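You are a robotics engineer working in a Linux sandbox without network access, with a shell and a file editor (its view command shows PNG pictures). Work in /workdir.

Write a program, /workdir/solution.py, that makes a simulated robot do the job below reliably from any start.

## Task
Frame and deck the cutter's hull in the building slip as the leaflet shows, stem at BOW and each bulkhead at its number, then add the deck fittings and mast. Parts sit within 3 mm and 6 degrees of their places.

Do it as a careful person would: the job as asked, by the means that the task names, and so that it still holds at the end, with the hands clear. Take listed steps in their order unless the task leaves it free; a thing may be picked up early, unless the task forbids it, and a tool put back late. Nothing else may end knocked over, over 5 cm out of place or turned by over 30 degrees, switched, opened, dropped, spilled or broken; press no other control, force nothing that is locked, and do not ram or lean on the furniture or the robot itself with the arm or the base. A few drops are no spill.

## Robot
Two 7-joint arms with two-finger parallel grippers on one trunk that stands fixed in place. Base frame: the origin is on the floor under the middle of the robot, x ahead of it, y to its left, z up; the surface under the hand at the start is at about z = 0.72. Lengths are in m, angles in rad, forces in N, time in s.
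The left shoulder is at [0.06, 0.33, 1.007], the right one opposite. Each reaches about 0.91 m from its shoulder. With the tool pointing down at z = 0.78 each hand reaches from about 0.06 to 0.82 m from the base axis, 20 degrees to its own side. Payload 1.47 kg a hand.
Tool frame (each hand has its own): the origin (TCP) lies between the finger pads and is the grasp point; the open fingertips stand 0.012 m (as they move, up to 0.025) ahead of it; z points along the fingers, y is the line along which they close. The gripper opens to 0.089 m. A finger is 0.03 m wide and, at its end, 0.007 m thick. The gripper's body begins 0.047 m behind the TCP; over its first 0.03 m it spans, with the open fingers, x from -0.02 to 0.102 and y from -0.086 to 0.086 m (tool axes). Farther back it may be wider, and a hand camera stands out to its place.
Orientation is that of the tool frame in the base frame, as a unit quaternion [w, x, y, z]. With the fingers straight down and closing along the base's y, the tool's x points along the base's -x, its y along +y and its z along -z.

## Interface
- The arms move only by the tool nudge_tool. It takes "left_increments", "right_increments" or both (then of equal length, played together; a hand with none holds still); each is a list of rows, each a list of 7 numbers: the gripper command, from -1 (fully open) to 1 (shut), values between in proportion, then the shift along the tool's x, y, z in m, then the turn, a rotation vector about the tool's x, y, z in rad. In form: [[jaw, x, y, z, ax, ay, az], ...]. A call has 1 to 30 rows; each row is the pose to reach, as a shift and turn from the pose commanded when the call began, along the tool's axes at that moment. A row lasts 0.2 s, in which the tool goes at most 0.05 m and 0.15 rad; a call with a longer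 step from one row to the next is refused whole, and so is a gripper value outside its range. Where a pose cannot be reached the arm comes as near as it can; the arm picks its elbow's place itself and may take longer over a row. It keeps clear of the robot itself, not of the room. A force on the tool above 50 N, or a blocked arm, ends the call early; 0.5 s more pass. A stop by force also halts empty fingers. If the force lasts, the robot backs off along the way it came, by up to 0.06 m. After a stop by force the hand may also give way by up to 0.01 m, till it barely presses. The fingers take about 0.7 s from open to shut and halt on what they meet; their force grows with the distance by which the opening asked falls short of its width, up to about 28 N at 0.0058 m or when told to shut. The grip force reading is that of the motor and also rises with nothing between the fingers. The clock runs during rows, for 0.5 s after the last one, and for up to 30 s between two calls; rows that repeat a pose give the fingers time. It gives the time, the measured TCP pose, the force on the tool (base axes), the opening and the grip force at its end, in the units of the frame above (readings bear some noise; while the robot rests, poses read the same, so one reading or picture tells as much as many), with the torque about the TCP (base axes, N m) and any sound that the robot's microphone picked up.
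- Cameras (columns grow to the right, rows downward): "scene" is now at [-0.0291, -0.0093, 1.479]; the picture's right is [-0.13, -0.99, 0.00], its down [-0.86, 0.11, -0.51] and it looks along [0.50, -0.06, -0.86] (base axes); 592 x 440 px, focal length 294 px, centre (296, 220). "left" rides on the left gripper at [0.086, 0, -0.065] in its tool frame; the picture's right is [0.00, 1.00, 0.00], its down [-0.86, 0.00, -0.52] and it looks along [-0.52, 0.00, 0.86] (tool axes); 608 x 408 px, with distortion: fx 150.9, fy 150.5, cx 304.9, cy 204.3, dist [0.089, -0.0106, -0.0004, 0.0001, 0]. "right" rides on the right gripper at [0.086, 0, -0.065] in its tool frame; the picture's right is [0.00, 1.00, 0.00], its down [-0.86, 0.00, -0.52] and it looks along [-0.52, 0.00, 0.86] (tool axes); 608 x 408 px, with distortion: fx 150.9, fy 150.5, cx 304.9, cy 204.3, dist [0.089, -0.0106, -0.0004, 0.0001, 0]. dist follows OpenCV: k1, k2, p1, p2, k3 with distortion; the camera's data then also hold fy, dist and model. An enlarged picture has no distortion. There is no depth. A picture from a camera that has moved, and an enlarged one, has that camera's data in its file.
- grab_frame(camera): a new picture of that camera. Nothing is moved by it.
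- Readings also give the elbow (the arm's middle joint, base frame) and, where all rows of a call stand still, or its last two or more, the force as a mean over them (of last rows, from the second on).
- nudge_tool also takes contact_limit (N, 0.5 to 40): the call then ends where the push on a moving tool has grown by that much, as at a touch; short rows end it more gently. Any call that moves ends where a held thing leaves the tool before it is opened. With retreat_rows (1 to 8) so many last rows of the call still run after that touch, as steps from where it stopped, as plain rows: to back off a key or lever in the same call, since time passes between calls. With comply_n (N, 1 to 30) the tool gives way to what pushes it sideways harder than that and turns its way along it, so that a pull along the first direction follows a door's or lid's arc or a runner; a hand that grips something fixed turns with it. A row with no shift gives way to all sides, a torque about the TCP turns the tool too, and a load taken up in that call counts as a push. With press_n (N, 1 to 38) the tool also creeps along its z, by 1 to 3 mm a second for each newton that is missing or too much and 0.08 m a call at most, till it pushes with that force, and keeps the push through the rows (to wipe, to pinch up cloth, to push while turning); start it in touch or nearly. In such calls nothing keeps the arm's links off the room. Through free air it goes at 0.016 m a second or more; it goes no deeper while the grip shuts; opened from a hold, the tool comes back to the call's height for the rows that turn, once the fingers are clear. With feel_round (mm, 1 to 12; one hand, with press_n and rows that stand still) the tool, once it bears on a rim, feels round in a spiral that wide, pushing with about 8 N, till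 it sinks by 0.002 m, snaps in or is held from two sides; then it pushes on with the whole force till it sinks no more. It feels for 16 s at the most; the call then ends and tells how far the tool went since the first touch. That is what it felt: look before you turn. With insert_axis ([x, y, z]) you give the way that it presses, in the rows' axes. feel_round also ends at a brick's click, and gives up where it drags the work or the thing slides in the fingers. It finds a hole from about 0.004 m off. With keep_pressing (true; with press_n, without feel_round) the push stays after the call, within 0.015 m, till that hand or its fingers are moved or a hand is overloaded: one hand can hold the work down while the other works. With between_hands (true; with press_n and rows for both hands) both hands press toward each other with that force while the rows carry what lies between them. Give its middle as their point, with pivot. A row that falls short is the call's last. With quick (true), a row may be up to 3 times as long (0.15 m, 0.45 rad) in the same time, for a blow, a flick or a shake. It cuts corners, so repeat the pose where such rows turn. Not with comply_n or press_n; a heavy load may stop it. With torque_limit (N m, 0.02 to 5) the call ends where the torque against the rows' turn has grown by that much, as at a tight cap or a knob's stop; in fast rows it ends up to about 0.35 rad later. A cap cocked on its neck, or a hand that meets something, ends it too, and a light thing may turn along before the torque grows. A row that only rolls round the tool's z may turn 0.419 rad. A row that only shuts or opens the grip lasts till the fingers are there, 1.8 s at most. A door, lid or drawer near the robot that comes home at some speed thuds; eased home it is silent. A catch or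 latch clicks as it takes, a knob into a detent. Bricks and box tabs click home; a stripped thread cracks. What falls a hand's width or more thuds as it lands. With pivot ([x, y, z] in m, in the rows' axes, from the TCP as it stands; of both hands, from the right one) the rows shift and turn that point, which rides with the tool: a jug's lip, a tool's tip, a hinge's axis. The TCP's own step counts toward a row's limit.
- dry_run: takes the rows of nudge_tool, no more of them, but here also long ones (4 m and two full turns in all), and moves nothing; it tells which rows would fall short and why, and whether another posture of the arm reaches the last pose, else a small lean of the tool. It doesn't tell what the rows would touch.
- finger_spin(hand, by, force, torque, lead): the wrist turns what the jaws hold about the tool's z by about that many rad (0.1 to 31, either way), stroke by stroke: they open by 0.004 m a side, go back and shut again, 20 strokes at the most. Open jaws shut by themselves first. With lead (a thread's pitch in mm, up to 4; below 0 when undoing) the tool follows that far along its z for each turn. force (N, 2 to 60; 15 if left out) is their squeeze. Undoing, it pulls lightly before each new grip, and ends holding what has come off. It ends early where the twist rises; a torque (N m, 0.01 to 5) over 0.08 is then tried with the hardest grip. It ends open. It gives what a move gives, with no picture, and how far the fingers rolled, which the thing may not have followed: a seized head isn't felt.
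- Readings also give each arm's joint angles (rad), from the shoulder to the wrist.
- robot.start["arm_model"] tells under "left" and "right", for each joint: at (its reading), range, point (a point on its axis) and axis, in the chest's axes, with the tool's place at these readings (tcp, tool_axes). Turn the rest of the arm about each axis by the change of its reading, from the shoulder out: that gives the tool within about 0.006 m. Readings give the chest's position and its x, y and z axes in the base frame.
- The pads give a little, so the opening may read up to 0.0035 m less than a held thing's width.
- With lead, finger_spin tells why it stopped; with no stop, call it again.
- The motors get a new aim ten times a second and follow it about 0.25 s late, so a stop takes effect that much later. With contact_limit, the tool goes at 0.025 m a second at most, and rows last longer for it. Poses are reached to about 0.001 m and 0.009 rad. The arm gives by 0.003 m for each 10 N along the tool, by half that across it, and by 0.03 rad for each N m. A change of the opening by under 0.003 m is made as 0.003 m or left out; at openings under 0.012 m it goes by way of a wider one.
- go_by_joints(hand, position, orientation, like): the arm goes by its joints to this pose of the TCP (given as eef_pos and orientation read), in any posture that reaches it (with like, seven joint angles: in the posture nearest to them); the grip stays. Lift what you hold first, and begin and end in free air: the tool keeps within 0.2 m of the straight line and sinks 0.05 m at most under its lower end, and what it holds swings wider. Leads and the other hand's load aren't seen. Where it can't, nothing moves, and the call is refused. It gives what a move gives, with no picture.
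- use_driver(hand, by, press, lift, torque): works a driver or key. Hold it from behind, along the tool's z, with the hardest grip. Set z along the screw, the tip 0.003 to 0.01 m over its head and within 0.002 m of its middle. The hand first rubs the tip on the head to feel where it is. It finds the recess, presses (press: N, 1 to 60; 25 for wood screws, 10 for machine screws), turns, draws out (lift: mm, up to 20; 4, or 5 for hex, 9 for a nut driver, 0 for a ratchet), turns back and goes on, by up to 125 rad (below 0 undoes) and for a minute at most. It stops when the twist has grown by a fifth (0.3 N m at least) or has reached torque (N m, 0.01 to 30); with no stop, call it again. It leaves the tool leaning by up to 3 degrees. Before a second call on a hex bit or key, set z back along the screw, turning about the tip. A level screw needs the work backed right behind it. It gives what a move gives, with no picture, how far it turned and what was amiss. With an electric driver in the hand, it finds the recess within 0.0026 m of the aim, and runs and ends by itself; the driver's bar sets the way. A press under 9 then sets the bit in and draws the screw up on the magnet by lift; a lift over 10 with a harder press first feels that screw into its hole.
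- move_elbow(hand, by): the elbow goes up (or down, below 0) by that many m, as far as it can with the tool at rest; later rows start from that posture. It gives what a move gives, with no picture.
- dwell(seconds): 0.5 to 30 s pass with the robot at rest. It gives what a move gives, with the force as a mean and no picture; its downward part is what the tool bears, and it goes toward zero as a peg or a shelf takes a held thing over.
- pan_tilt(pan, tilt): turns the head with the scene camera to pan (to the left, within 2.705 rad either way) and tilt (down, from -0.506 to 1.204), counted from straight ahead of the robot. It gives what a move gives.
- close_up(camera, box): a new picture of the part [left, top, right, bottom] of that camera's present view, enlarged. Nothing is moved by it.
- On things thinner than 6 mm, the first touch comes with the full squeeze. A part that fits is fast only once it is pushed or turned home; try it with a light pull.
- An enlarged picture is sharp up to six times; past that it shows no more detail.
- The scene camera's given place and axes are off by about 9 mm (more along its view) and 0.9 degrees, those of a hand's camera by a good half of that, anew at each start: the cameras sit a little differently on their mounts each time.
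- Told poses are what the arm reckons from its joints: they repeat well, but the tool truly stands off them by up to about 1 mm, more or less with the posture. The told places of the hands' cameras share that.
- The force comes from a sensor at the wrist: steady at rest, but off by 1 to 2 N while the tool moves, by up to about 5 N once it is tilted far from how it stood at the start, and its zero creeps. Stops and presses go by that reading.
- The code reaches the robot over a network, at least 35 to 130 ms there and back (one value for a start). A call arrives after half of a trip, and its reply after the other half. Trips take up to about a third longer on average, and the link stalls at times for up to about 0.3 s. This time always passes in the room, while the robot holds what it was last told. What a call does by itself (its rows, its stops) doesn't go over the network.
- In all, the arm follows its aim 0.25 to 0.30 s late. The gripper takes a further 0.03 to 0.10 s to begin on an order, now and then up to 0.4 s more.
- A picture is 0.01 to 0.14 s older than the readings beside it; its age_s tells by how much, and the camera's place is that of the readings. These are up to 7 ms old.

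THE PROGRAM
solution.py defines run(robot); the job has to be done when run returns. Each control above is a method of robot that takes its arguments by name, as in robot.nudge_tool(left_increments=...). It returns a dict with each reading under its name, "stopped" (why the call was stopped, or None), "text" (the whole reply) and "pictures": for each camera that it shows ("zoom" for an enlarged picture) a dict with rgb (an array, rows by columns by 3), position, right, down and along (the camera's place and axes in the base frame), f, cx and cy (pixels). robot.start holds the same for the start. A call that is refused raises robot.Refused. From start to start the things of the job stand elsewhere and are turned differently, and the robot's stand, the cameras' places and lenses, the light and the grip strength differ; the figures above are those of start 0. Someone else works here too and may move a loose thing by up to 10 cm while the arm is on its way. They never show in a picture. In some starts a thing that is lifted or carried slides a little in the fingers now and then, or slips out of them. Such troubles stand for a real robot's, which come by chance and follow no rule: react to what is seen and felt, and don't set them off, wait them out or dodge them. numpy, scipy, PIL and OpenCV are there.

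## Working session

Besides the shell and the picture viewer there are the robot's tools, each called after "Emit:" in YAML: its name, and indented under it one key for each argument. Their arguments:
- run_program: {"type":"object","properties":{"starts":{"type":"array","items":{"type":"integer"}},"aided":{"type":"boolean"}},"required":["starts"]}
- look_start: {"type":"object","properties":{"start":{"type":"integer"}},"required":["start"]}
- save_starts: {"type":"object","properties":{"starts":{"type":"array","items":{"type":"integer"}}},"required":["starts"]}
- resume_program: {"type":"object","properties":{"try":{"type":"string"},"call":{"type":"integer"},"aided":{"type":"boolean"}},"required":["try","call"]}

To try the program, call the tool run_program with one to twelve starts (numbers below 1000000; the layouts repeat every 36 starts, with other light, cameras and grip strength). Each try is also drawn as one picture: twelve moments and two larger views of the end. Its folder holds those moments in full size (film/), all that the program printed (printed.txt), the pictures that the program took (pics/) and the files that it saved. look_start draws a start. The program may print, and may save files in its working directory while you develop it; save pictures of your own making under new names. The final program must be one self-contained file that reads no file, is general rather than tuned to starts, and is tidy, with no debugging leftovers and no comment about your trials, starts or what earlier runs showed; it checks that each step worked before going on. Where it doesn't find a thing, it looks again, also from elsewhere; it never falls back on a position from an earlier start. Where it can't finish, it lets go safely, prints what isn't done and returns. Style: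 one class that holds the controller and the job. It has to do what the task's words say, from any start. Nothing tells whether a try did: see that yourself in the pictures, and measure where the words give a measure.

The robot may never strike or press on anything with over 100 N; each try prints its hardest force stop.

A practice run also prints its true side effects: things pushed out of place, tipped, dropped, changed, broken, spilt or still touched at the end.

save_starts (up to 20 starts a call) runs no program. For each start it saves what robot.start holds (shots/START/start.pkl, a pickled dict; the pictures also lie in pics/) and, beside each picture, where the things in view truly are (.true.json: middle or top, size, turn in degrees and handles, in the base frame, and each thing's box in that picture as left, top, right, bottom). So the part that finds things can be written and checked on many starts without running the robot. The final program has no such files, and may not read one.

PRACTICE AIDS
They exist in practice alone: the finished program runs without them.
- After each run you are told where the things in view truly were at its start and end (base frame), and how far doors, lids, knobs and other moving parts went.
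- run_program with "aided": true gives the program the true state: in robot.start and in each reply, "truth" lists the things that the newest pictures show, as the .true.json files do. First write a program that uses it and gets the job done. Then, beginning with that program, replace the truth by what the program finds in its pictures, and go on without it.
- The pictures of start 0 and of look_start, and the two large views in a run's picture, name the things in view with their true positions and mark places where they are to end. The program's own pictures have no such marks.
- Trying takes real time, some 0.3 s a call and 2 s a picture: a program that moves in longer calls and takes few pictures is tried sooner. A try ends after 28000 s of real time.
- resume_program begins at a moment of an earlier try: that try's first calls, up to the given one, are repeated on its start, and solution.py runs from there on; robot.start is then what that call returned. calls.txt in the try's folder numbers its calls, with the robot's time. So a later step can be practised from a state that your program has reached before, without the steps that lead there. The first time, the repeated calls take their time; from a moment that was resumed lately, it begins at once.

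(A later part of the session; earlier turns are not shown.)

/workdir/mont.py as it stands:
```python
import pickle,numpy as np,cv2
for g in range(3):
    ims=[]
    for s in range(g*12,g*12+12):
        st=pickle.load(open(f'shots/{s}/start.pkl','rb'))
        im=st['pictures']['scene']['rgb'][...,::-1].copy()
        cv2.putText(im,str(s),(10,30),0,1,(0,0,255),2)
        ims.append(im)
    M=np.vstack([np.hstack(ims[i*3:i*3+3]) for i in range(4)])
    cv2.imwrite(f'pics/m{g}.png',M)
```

```bash
cd /workdir; cat src/d_arm.py src/e_job.py; cat dev/dbg.py dev/e7.py dev/t13.py dev/mont.py
```

```text
# ---------------------------------------------------------------- the controller

class Setback(Exception):
    """A step did not work."""


class Shipwright:
    """Drives the robot and builds the hull."""

    def __init__(self, robot):
        self.robot = robot
        self.state = robot.start
        self.aim = {hand: self.tool(hand) for hand in SHOULDERS}
        self.opening = {hand: OPEN for hand in SHOULDERS}
        self.correction = {hand: np.eye(4) for hand in SHOULDERS}
        self.mat = {}
        self.busy = None
        self.load = None
        self.racks = np.zeros((0, 3))
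        self.slip = new_part("slip", slip_model(), (0, 0, 0), None, [], rest=16, entry=0, caught=0, twins=1)
        self.parts = kit(self.slip)

    # ------------------------------------------------------------ moving

    def tool(self, hand):
        w, x, y, z = self.state[hand + "_orientation"]
        return pose(self.state[hand + "_eef_pos"], Rotation.from_quat([x, y, z, w]).as_matrix())

    def width(self, hand):
        return self.state[hand + "_gripper_width"]

    def force(self, hand):
        return np.array(self.state[hand + "_contact_force"])

    def follow(self, hand, path, **options):
        """Take a tool through poses, a row each. Tells whether it got to the last one."""
        jaw = float(np.clip(1 - 2 * self.opening[hand] / OPEN, -1, 1))
        for first in range(0, len(path), 28):
            part = path[first:first + 28]
            rows = [[jaw, *map(float, to_vector(inv(self.aim[hand]) @ T))] for T in part]
            self.state = self.robot.nudge_tool(**{hand + "_increments": rows}, **options)
            distance, angle = gap(self.tool(hand), part[-1])
            if self.state["stopped"] or distance > 0.008 or angle > 0.06:
                self.aim[hand] = self.tool(hand)
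                return False
            self.aim[hand] = part[-1]
        return True

    def line(self, hand, start, goal, step=0.04):
        """Poses along a straight line; the wrist turns the way round that its range allows."""
        tilts = [to_vector(turn(z=-azimuth_of(T)) @ pose(rotation=T[:3, :3]) @ turn(x=np.pi))[3:]
                 for T in (start, goal)]
        turns = [wrist_turn(hand, T) for T in (start, goal)]
        direct = abs(turns[1] - turns[0]) > np.pi and gap(start, goal)[1] < 0.3
        turns[1] = turns[0] + wrap(turns[1] - turns[0]) if direct else turns[1]
        for count in range(1, 400):
            path = [start]
            for s in np.arange(1, count + 1) / count:
                position = start[:3, 3] + s * (goal - start)[:3, 3]
                azimuth = heading(hand, position) + turns[0] + s * (turns[1] - turns[0])
                tilt = tilts[0] + s * (tilts[1] - tilts[0])
                path.append(pose(position) @ turn(z=azimuth) @ turn(*tilt) @ turn(x=np.pi))
            if np.all(np.array([gap(a, b) for a, b in zip(path, path[1:])]) <= (step, 0.13)):
                return path[1:]

    def move(self, hand, *goals, step=0.04, **options):
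        path = [self.aim[hand]]
        for goal in goals:
            path += self.line(hand, path[-1], goal, step)
        return self.follow(hand, path[1:], **options)

    def settle(self, hand):
        """Let a tool in free air come to rest, and trim it onto its aim."""
        goal = self.aim[hand]
        for _ in range(3):
            self.follow(hand, [goal] * 2)
            miss = to_vector(inv(goal) @ self.tool(hand))
            if np.linalg.norm(miss[:3]) < 0.0008 and np.linalg.norm(miss[3:]) < 0.006:
                self.aim[hand] = goal @ from_vector(miss / 3)
                break
            self.aim[hand] = goal @ from_vector(miss * 0.8)

    def grip(self, hand, opening):
        self.opening[hand] = opening
        self.follow(hand, [self.aim[hand]] * 2)

    def reset_posture(self, hand, goal):
        """Go by the joints to a pose, into the posture with the elbow up."""
        mirror = 1 if hand == "right" else -1
        like = [mirror * heading(hand, goal[:3, 3]), 0.0, 0.0, 2.2, 0.0, 1.0, -mirror * wrist_turn(hand, goal)]
        x, y, z, w = Rotation.from_matrix(goal[:3, :3]).as_quat()
        self.state = self.robot.go_by_joints(hand=hand, position=goal[:3, 3].tolist(),
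                                             orientation=[w, x, y, z], like=list(map(float, like)))
        self.aim[hand] = goal

    def cloud(self, *without):
        """Points on all the things whose places are known."""
        return np.vstack([apply(T, shape.skin[::3]) for shape, T in self.bodies(*without)] + [np.zeros((1, 3))])

    def bodies(self, *without):
        return [(part.shape, part.pose) for part in [self.slip, *self.parts]
                if part.pose is not None and not any(part is other for other in without)]

    def travel(self, hand, goal):
        """Take a hand to a pose over whatever stands between; the other hand first makes way."""
        if self.busy not in (None, hand):
            self.travel(self.busy, parking(self.busy))
        self.busy = hand
        ends = (self.aim[hand], goal)
        cloud = self.cloud(*([self.load.part] if self.load else []))
        for height in np.arange(max(T[2, 3] for T in ends), CEILING + 0.1, 0.015):
            over = [within_reach(hand, raised(T, height - T[2, 3])) if height > T[2, 3] + 0.03
                    else raised(T, height - T[2, 3]) for T in ends]
            if all(self.passes(hand, T, cloud) for T in self.line(hand, *over, step=0.025)):
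                break
        self.move(hand, *over, goal)
        self.settle(hand)

    def passes(self, hand, T, cloud):
        if room(T, self.opening[hand], cloud) < 0.01:
            return False
        if not self.load:
            return True
        corners = apply(T @ self.load.held, self.load.part.shape.corners)
        low, high = corners.min(0) - (0.02, 0.02, 0.012), corners.max(0) + (0.02, 0.02, 1)
        return not np.all((cloud > low) & (cloud < high), 1).any()

    def creep(self, hand, goal, limit, step=0.002):
        """Go slowly to a pose until a touch. Gives the distance that is left."""
        self.move(hand, goal, step=step, contact_limit=limit)
        return gap(self.tool(hand), goal)[0]

    # ------------------------------------------------------------ looking

    def picture(self, hand, points, margin=0.006):
        """An enlarged picture of a hand's camera that takes in some points."""
        lens = self.robot.start["pictures"][hand]
        local = apply(inv(self.tool(hand) @ MOUNT @ self.correction[hand]), points)
        local = local[local[:, 2] > 0.02]
        flat = local[:, :2] / local[:, 2:]
        flat = np.clip(np.r_[flat - margin / local[:, 2:], flat + margin / local[:, 2:]], (-1.7, -1.2), (1.7, 1.2))
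        low, high = flat.min(0), flat.max(0)
        middle, half = (low + high) / 2, np.maximum((high - low) / 2, (0.3, 0.2))
        half = max(half / (1, 0.67)) * np.array([1, 0.67])
        middle = np.clip(middle, np.minimum(half - (1.7, 1.2), 0), np.maximum((1.7, 1.2) - half, 0))
        rim = middle + half * np.array([(-1, 0), (1, 0), (0, -1), (0, 1)])
        square = np.sum(rim ** 2, 1, keepdims=True)
        pixels = rim * (1 + lens["dist"][0] * square + lens["dist"][1] * square ** 2) * lens["f"]
        pixels = np.clip(pixels + (lens["cx"], lens["cy"]), 0, lens["rgb"].shape[1::-1])
        window = [int(round(value)) for value in (*pixels.min(0), *pixels.max(0))]
        zoom = self.robot.close_up(camera=hand, box=window)["pictures"]["zoom"]
        view = make_view(zoom, self.correction[hand])
        view.tool = view.told @ inv(MOUNT)
        view.fingers = [(fingers_model(self.width(hand)), view.tool)]
        return view

    def look_down(self, hand, x, y, size=0.2):
        """A picture of the table below a hand's camera, with its colour maps."""
        spot = pointing_down((x, y, MAT + 0.3), 0)
        self.travel(hand, within_reach(hand, spot))
        view = self.picture(hand, apply(spot, [(a * size, b * size, 0.3) for a in (-0.6, 0.95) for b in (-1, 1)]))
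        self.mat.setdefault(hand, mat_tint(view.rgb))
        view.maps = colour_maps(view, self.mat[hand])
        return view

    def look_round(self, hand, spot, azimuths, points):
        """Pictures of some points from above a spot, with the camera toward each of the azimuths."""
        views, cloud = [], self.cloud()
        for azimuth in azimuths:
            T = within_reach(hand, pointing_down(spot, azimuth))
            while room(T, self.opening[hand], cloud) < 0.015:
                T = within_reach(hand, raised(T, 0.015))
            self.travel(hand, T)
            views.append(self.picture(hand, points))
        return views

    def look_twice(self, hand, points):
        """Pictures from where a hand is, and with its wrist turned."""
        T, views = self.aim[hand], [self.picture(hand, points)]
        azimuth = azimuth_of(T) - 1.1 * np.copysign(1, wrist_turn(hand, T))
        return views + self.look_round(hand, T[:3, 3], [azimuth], points)

    def nearest_hand(self, spot):
        return min(SHOULDERS, key=lambda hand: np.linalg.norm(spot - SHOULDERS[hand]) - 0.08 * (hand == self.busy))

    def refit(self, part, views, doubt, guess=None, **more):
        return fit(views, part.shape, part.pose if guess is None else guess, doubt, self.bodies(part), **more)

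    # ------------------------------------------------------------ getting ready

    def prepare(self):
        for hand in SHOULDERS:
            self.move(hand, raised(self.aim[hand], CEILING - self.aim[hand][2, 3]))
            self.reset_posture(hand, parking(hand))
        self.find_slip()
        for hand in ("right", "left"):
            self.calibrate(hand)
        self.survey()

    def find_slip(self):
        for x, y in ((0.53, -0.14), (0.42, -0.05), (0.6, -0.25), (0.42, -0.3), (0.6, 0.0)):
            view = self.look_down("right", x, y, size=0.33)
            T = scan([view], self.slip.shape, np.eye(4), MAT + self.slip.rest)[0][1]
            found = best([fit([view], self.slip.shape, T @ way, (8, 5, 8, 1.2, 0.9, 0.9))
                          for way in (np.eye(4), shift(0.016) @ turn(z=np.pi))])
            if found.share > 0.72:
                self.slip.pose = pose(found.pose[:3, 3]) @ turn(z=yaw_of(found.pose))
                return
        raise Setback("the slip was not found")

    def calibrate(self, hand):
        """Find how a hand's camera sits on its mount, from pictures of the slip from all round."""
        slip, views = self.slip, []
        for height, azimuth, lean in ((0.19, -1.7, 0.45), (0.11, -1.7, 0), (0.19, -0.8, -0.15), (0.19, 0, 0.45),
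                                      (0.19, 0.8, -0.15), (0.11, 1.7, 0), (0.19, 1.7, 0.45)):
            spot = apply(slip.pose, (0, 0, height))
            self.travel(hand, within_reach(hand, pointing_down(spot, heading(hand, spot) + azimuth) @ turn(y=lean)))
            views.append(self.picture(hand, apply(slip.pose, slip.shape.corners), 0.02))
        self.move(hand, raised(self.aim[hand], 0.09))
        for doubt in ((8, 8, 8, 1.2, 1.2, 1.2), (3, 3, 3, 0.5, 0.5, 0.5), (1, 1, 1, 0.4, 0.3, 0.3)):
            fits = [self.refit(slip, [view], doubt) for view in views]
            self.correction[hand], slip.pose, miss = solve_mount(views, fits)
            for view in views:
                view.camera = view.told @ self.correction[hand]

    def overview(self):
        """Pictures of the whole work area."""
        x, y = self.slip.pose[:2, 3]
        return [self.look_down(hand, x + ahead, y + (outer if outside else inner))
                for hand, inner, outer in (("left", 0.1, 0.33), ("right", -0.12, -0.36))
                for ahead, outside in ((-0.02, False), (-0.02, True), (-0.2, True), (-0.2, False))]

    def survey(self):
        """Find the parts, the plainest first, each among what the ones before have left."""
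        views = self.overview()
        order = ["keel", "deck", "stringer", "mast", "frame", "fitting"]
        for view in views:
            blank(view, self.slip.shape, self.slip.pose)
        for part in sorted(self.parts, key=lambda part: (order.index(part.kind), -len(part.shape.skin))):
            for guess in self.sightings(part, views):
                if part.pose is not None:
                    break
                owner = self.identify(part, guess, views)
                for view in views if owner else []:
                    blank(view, owner.shape, owner.pose)
        self.racks = {part.name: apply(part.pose, part.shape.skin[::5]) for part in self.parts
                      if part.racked and part.pose is not None}
        self.racks = {name: points[points[:, 2] < MAT + 0.025] for name, points in self.racks.items()}

    def sightings(self, part, views):
        """The likeliest few places at which some views show a part."""
        ways = attitudes(part)
        found = [hit for attitude, height in ways[:1] + ways[-3:-1] for hit in scan(views, part.shape, attitude, MAT + height)]
        places = []
        for _, T in sorted(found, key=lambda hit: -hit[0]):
            if all(gap(T, other)[0] > 0.025 for other in places):
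                places.append(T)
        return places[:4]

    def identify(self, part, guess, views):
        """Which part, of those like one, the survey's views show at a pose; that part gets the pose."""
        if part.kind == "fitting":
            part.pose = guess
            return part
        views = [view for view in views if in_picture(view, project(view, guess[:3, 3])[0], -40)]
        if part.kind == "frame":
            kin = [other for other in self.parts if other.kind == "frame" and other.pose is None]
            part, found = self.which_frame(kin, views, guess, (2, 7, 0.7, 0.7, 0.7, 1.5), self.bodies())
        else:
            found = self.refit(part, views, (5, 3, 2, 1, 1, 1), guess)
        if found.share < 0.55:
            return None
        part.pose, part.sure = nearest_twin(part, found.pose, self.slip.pose @ turn(z=0.7)), True
        return part

    def which_frame(self, frames, views, guess, doubt, others):
        fits = [(frame, fit(views, frame.shape, guess, doubt, others)) for frame in frames]
        return max(fits, key=lambda pair: pair[1].share + 1.5 * beam_match(views, pair[0].shape, pair[1].pose))


import pickle, time
np.set_printoptions(suppress=True, linewidth=200, precision=4, legacy='1.25')
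def vs(T):
    v = to_vector(T); return '[%.2f %.2f %.2f | %.2f %.2f %.2f]' % (*(v[:3] * 1000), *np.degrees(v[3:]))
def draw(view, items, others=()):
    im = np.ascontiguousarray(view.rgb[..., ::-1]).copy()
    for shape, T in items:
        k = visible_edges(view, shape, T, [o for o in list(others) + list(items) if o[0] is not shape or o[1] is not T], 1500)
        for u, v in project(view, apply(T, shape.points[k]))[0]: cv2.circle(im, (int(u * 16), int(v * 16)), 10, (0, 255, 0), -1, cv2.LINE_AA, 4)
    return im
def keep(name, view, items=(), **more):
    cv2.imwrite(name + '.png', draw(view, items))
    d = {k: v for k, v in vars(view).items() if k not in ('image', 'fingers', 'maps')}
    pickle.dump({**d, **more}, open(name + '.pkl', 'wb'))
def scene_zoom(w, point, size=.15):
    p = w.robot.grab_frame(camera='scene')['pictures']['scene']; v = make_view(p, np.eye(4))
    (u, r), d = project(v, np.array(point)); h = max(size / 2 * v.f / d, 37)
    z = w.robot.close_up(camera='scene', box=[int(max(0, u - h * 1.345)), int(max(0, r - h)), int(min(592, u + h * 1.345)), int(min(440, r + h))])
    return make_view(z['pictures']['zoom'], np.eye(4))
def run(robot):
    w=Shipwright(robot); tr=robot.start['truth']; pickle.dump(tr,open('truth.pkl','wb'))
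    w.prepare(); V=w.overview()
    for i,v in enumerate(V): keep(f'over{i}',v)
    pickle.dump((w.mat,w.correction,w.slip.pose),open('cal.pkl','wb'))
    I=np.eye(4)
    for v in V: blank(v,w.slip.shape,w.slip.pose)
    spots=[scan(V,m(),I,MAT+.0048)[0][1][:3,3] for m in(skylight_model,companion_model,grating_model)]
    x,y=w.slip.pose[:2,3]
    if abs(x-.55)+abs(y+.0418)<.01: spots.append(np.array([.312,-.3033,.733]))
    if abs(x-.65)+abs(y+.1418)<.01: spots.append(np.array([.4113,-.4871,.733]))
    for i,p in enumerate(spots):
        h='left' if p[1]>0 else 'right'
        for j,a in enumerate((-1.2,0,1.2)):
            T=pointing_down([p[0],p[1],.83],heading(h,p)+a)@shift(-.01); w.move(h,shift(z=.12)@T) if j==0 else 0; w.go(h,T)
            keep(f'near{i}_{j}',w.picture(h,p+np.array([[a,b,c] for a in(-.04,.04) for b in(-.04,.04) for c in(-.01,.02)])),hand=h)
        w.move(h,shift(z=.15)@T); w.park(h)
exec(open('/workdir/dev/lib2.py').read())
exec(open('/workdir/src/d_arm.py').read()+open('/workdir/src/e_job.py').read())
class Fake(Shipwright):
    def __init__(s,d):
        s.d=d; s.mat,s.correction,S=load(d+'cal.pkl'); s.slip=new_part("slip", slip_model(), (0, 0, 0), None, [], rest=16, entry=0, caught=0, twins=1); s.slip.pose=S; s.parts=kit(s.slip); s.busy=s.load=None
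    def overview(s):
        V=[LV(s.d+f'over{i}.pkl') for i in range(8)]
        for v in V: v.maps=colour_maps(v,s.mat[v.hand])
        return V
    def refit(s,part,*a,**k):
        f=Shipwright.refit(s,part,*a,**k); s.log.append('%s %.2f'%(part.name[-2:],f.share)); return f
    def which_frame(s,frames,views,guess,doubt,others):
        fits = [(frame, fit(views, frame.shape, guess, doubt, others)) for frame in frames]
        s.log+=['%s:%.2f+%.2f'%(a.name[-1],f.share,beam_match(views,a.shape,f.pose)) for a,f in fits]
        return Shipwright.which_frame(s,frames,views,guess,doubt,others)
    def identify(s,part,guess,views):
        s.log=[]; t=time.time(); o=Shipwright.identify(s,part,guess,views); print(part.name,'->',o and (o.name,vs(o.pose)),' '.join(s.log),round(time.time()-t,1)); return o
if __name__=='__main__':
  for n in sys.argv[1:]:
    w=Fake(f'runs/013_start{n}/'); t=time.time(); w.survey(); print(time.time()-t); pickle.dump({p.name:p.pose for p in w.parts},open(w.d+'poses.pkl','wb'))
import sys,cv2,numpy as np
out,cols,d=sys.argv[1],int(sys.argv[2]),sys.argv[3]
L=[]
for n in sys.argv[4:]:
    rot=n.startswith('r:'); n=n[2:] if rot else n
    im=cv2.imread(f'{d}/{n}.png' if not n.endswith('.png') else f'{d}/{n}')
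    if rot: im=im[::-1,::-1].copy()
    c=np.zeros((410,608,3),np.uint8); s=min(410/im.shape[0],608/im.shape[1],1)
    if s<1: im=cv2.resize(im,None,fx=s,fy=s,interpolation=cv2.INTER_AREA)
    c[:im.shape[0],:im.shape[1]]=im[:410,:608]
    cv2.putText(c,n[-24:],(4,16),0,.55,(0,255,255),1); L.append(c)
while len(L)%cols: L.append(np.zeros_like(L[0]))
cv2.imwrite(f'/workdir/pics/{out}.png',np.vstack([np.hstack(L[i:i+cols]) for i in range(0,len(L),cols)]))
```

View /workdir/start0/pics/000_scene.png

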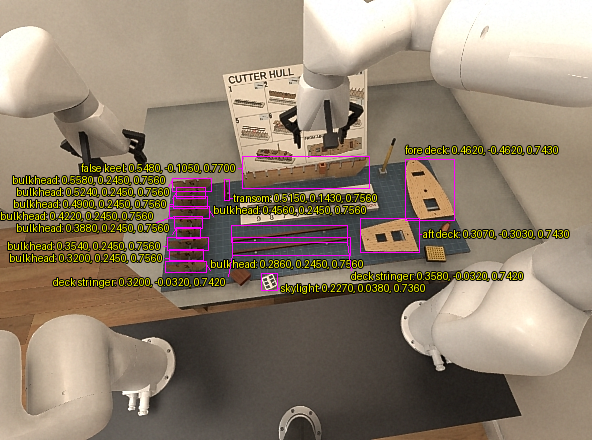

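```bash
cd /workdir; ls pics | head -100; ls runs; ls runs/005_start0 | head -50; cat dev/lib.py dev/lib2.py; cat dev/e5.py | head -70
```

```text
a.png
b.png
leaf.png
m.png
m0.png
m1.png
m15.png
m2.png
m23.png
m3.png
m9.png
002_start1
004_start0
005_start0
006_start0
007_start0
008_start0
009_start0
010_start0
011_start0
012_start0
012_start15
012_start23
012_start29
012_start3
012_start5
012_start8
012_start9
013_start0
013_start15
013_start29
013_start3
aft0.pkl
aft0.png
aft1.pkl
aft1.png
bulk0.pkl
bulk0.png
bulk1.pkl
bulk1.png
bulk2.pkl
bulk2.png
bulk3.pkl
bulk3.png
bulk4.pkl
bulk4.png
calls.txt
film
film.png
fore0.pkl
fore0.png
fore1.pkl
fore1.png
keel0.pkl
keel0.png
keel1.pkl
keel1.png
keel2.pkl
keel2.png
keel3.pkl
keel3.png
keeltop0.pkl
keeltop0.png
keeltop1.pkl
keeltop1.png
keeltop2.pkl
keeltop2.png
keeltop3.pkl
keeltop3.png
mast0.pkl
mast0.png
mast1.pkl
mast1.png
pics
printed.txt
sky0.pkl
sky0.png
sky1.pkl
sky1.png
slip0.pkl
slip0.png
slip1.pkl
import sys,glob,pickle,time
for f in ['src/a_geom.py','src/c_vision.py','src/c_with_scan.py']: exec(open('/workdir/'+f).read())
np.set_printoptions(suppress=True,linewidth=200,precision=4,legacy='1.25')
def load(f): return pickle.load(open(f,'rb'))
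def draw(view,items,others=(),scale=1):
    im=np.ascontiguousarray(view.rgb[...,::-1]).copy()
    if scale!=1: im=cv2.resize(im,None,fx=scale,fy=scale,interpolation=cv2.INTER_CUBIC)
    for shape,T in items:
        k=visible_edges(view,shape,T,[o for o in list(others)+list(items) if o[0] is not shape or o[1] is not T],3000)
        for u,v in (project(view,apply(T,shape.points[k]))[0]+.5)*scale-.5: cv2.circle(im,(int(u*16),int(v*16)),12,(0,255,0),-1,cv2.LINE_AA,4)
    return im
def sheet(L,name,cols=2):
    h=max(l.shape[0] for l in L); w=max(l.shape[1] for l in L)
    L=[cv2.copyMakeBorder(l,0,h-l.shape[0],0,w-l.shape[1],cv2.BORDER_CONSTANT) for l in L]
    while len(L)%cols: L.append(np.zeros_like(L[0]))
    cv2.imwrite(f'/workdir/pics/{name}.png',np.vstack([np.hstack(L[i:i+cols]) for i in range(0,len(L),cols)]))
def dimfit(build,D,free,groups,iters=8,verbose=True,radius=(10,8,6,5,4,4,4,4),pspread=(.002,.002,.002,.01,.01,.01),dsig=3.,others=(),vsig=None):
    """groups: list of [views, T]; fits dims + one pose per group (+ per view shift)"""
    D=dict(D); D0=dict(D); T0=[g[1].copy() for g in groups]; nf=len(free)
    views=[(gi,v) for gi,g in enumerate(groups) for v in g[0]]; c0=[v.camera.copy() for _,v in views]
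    n=nf+6*len(groups)+(6*len(views) if vsig is not None else 0)
    for it in range(iters):
        sh=build(D); dP=[]
        for k in free:
            s2=build({**D,k:D[k]+.02}); r=s2.rows[sh.edge]; dP.append(((r[:,:3]+(r[:,3:6]-r[:,:3])*sh.fraction[:,None])*MM-sh.points)/.02)
        dP=np.array(dP).reshape(nf,len(sh.points),3); J=[];PL=[];W=[]
        for vi,(gi,v) in enumerate(views):
            T=groups[gi][1]; k=visible_edges(v,sh,T,others,1500)
            if len(k)<5: continue
            R=radius[min(it,len(radius)-1)]
            dep=np.median(project(v,apply(T,sh.points[k]))[1])
            st,sl,rad=edge_profiles(v,sh,T,k,R*dep/v.f); pl,w=edge_peaks(st,rad)
            j=np.zeros((len(k),n)); j[:,:nf]=np.einsum('fnd,nd->nf',dP[:,k],sl[:,:3]); j[:,nf+6*gi:nf+6*gi+6]=sl
            if vsig is not None:
                A=inv(v.camera)@T; s3=sl[:,:3]@A[:3,:3].T; pc=apply(A,sh.points[k]); o=nf+6*len(groups)+6*vi
                j[:,o:o+6]=-np.c_[s3,np.cross(pc,s3)]
            J.append(j);PL.append(pl);W.append(w)
        J,PL,W=map(np.concatenate,(J,PL,W))
        sig=np.r_[np.full(nf,dsig),np.tile(pspread,len(groups)),np.tile(vsig,len(views)) if vsig is not None else []]
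        cur=np.r_[[D[k]-D0[k] for k in free],np.concatenate([to_vector(inv(a)@g[1]) for a,g in zip(T0,groups)]),np.concatenate([to_vector(inv(c)@v.camera) for c,(_,v) in zip(c0,views)]) if vsig is not None else []]
        x=np.zeros(n)
        for wd in np.linspace(R/2.2,max(R/5,.7),4):
            miss=PL-(J@x)[:,None]; cl=W*np.exp(-.5*(miss/wd)**2); cl/=cl.sum(1,keepdims=True)+.25
            tr=.1/(.6*wd)**2; H=tr*(J.T*cl.sum(1))@J+np.diag(1/sig**2)
            x=x+np.linalg.solve(H,tr*J.T@(cl*miss).sum(1)-(cur+x)/sig**2)
        for i,k in enumerate(free): D[k]+=x[i]
        for gi,g in enumerate(groups): g[1]=g[1]@from_vector(x[nf+6*gi:nf+6*gi+6])
        if vsig is not None:
            for vi,(_,v) in enumerate(views): o=nf+6*len(groups)+6*vi; v.camera=v.camera@from_vector(x[o:o+6])
    sd=np.sqrt(np.diag(np.linalg.inv(H)))
    if verbose:
        print(' '.join(f'{k}={D[k]:.2f}({sd[i]:.2f})' for i,k in enumerate(free)))
        print('share',np.mean(np.max(W*(abs(miss)<1),1)).round(2),'rms',np.sqrt((cl*miss**2).sum()/cl.sum()).round(2))
    return D
exec(open('/workdir/dev/lib.py').read()); exec(open('/workdir/src/b_kit.py').read())
def vs(T):
    v = to_vector(T); return '[%.2f %.2f %.2f | %.2f %.2f %.2f]' % (*(v[:3] * 1000), *np.degrees(v[3:]))
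def LV(f,X=None):
    d=load(f); v=SimpleNamespace(**d); v.image=cv2.GaussianBlur(np.log(v.rgb.astype(np.float32) + 25), (0, 0), 0.7)
    v.fingers=[(fingers_model(d.get('width',OPEN)),v.tool)] if 'tool' in d else []
    if X is not None: v.camera=v.told@X
    return v
def run(robot):
    w=Shipwright(robot); h='right'
    w.reset_posture('left',pointing_down([.36,.42,1.0],0))
    w.reset_posture(h,pointing_down([.42,-.33,.95],0))
    def test(T):
        path=w.line(h,w.aim[h],shift(z=.1)@T,.2)[::2]+[shift(z=.1)@T,T]
        r=robot.dry_run(right_increments=[[-1,*map(float,to_vector(inv(w.aim[h])@P))] for P in path]); return r
    r=test(pointing_down([.24,-.418,.76],0)); print(r)
    for az in(0,-1.57,1.57,2.6):
      for p in[(.28,-.33),(.25,-.33),(.22,-.33),(.19,-.33),(.76,-.33),(.78,-.33),(.80,-.33),(.22,-.2)]:
        T=pointing_down([*p,.76],az); t=time.time(); r=test(T); print(az,p,round(stretch(h,T),3),r['text'][:330].replace('\n',' | '))
```

View /workdir/pics/leaf.png

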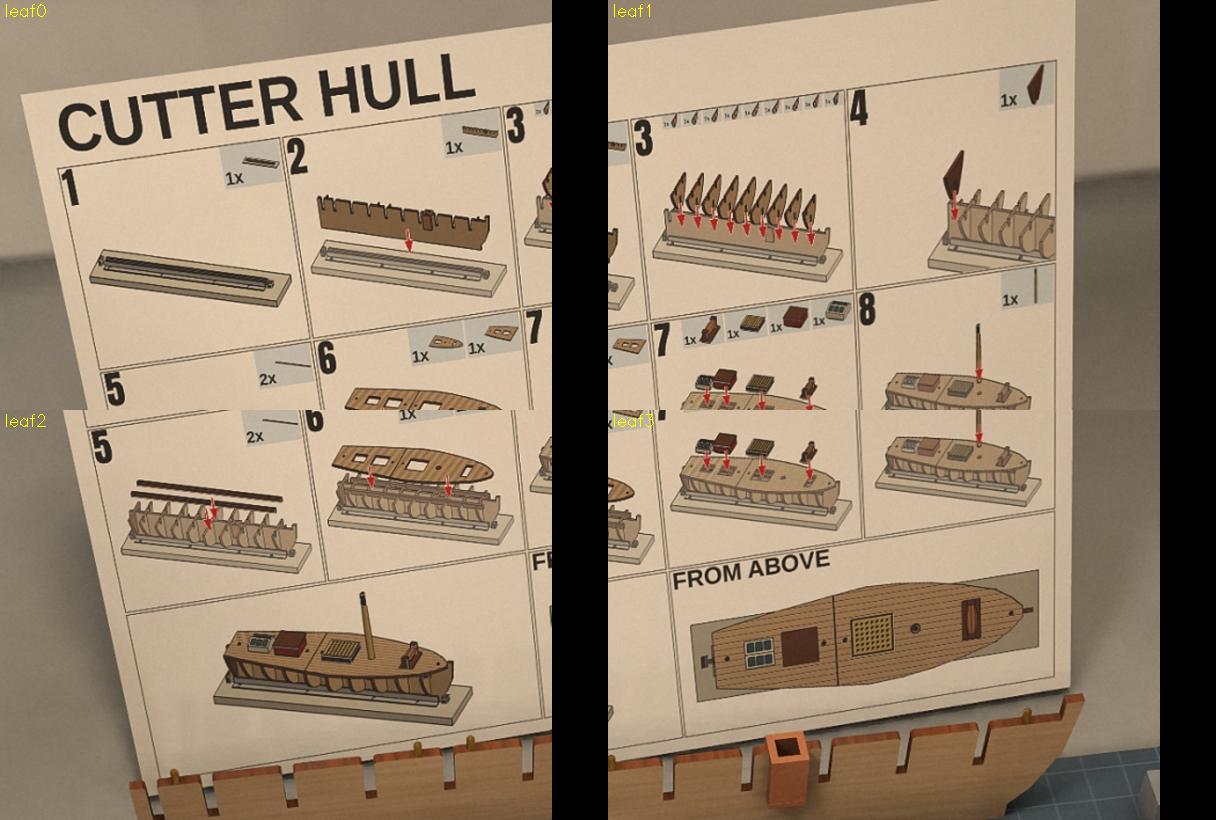

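```bash
cd /workdir; python3 dev/mont.py m 3 runs/013_start0 near0_0 near0_1 near0_2 near1_0 near1_1 near1_2 near2_0 near2_1 near2_2; cat runs/013_start0/calls.txt | head -60
```

```text
1 1.3 s nudge_tool
2 4.7 s go_by_joints
3 5.7 s nudge_tool
4 9.0 s go_by_joints
5 11.7 s nudge_tool
6 12.7 s nudge_tool
7 12.8 s close_up
8 16.0 s nudge_tool
9 21.6 s nudge_tool
10 22.6 s nudge_tool
11 23.6 s nudge_tool
12 24.6 s nudge_tool
13 24.7 s close_up
14 26.1 s nudge_tool
15 27.1 s nudge_tool
16 28.1 s nudge_tool
17 29.1 s nudge_tool
18 29.1 s close_up
19 31.1 s nudge_tool
20 32.1 s nudge_tool
21 33.1 s nudge_tool
22 34.1 s nudge_tool
23 34.2 s close_up
24 36.4 s nudge_tool
25 37.4 s nudge_tool
26 38.4 s nudge_tool
27 38.4 s close_up
28 40.7 s nudge_tool
29 41.7 s nudge_tool
30 41.7 s close_up
31 44.0 s nudge_tool
32 44.9 s nudge_tool
33 45.0 s close_up
34 46.4 s nudge_tool
35 47.5 s nudge_tool
36 47.5 s close_up
37 54.7 s nudge_tool
38 57.7 s nudge_tool
39 58.7 s nudge_tool
40 58.8 s close_up
41 60.2 s nudge_tool
42 61.2 s nudge_tool
43 61.2 s close_up
44 63.4 s nudge_tool
45 64.4 s nudge_tool
46 64.5 s close_up
47 66.9 s nudge_tool
48 67.9 s nudge_tool
49 67.9 s close_up
50 70.1 s nudge_tool
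51 71.1 s nudge_tool
52 71.2 s close_up
53 73.4 s nudge_tool
54 74.4 s nudge_tool
55 74.4 s close_up
56 76.0 s nudge_tool
57 77.0 s nudge_tool
58 77.0 s close_up
59 85.7 s nudge_tool
60 87.7 s nudge_tool
```

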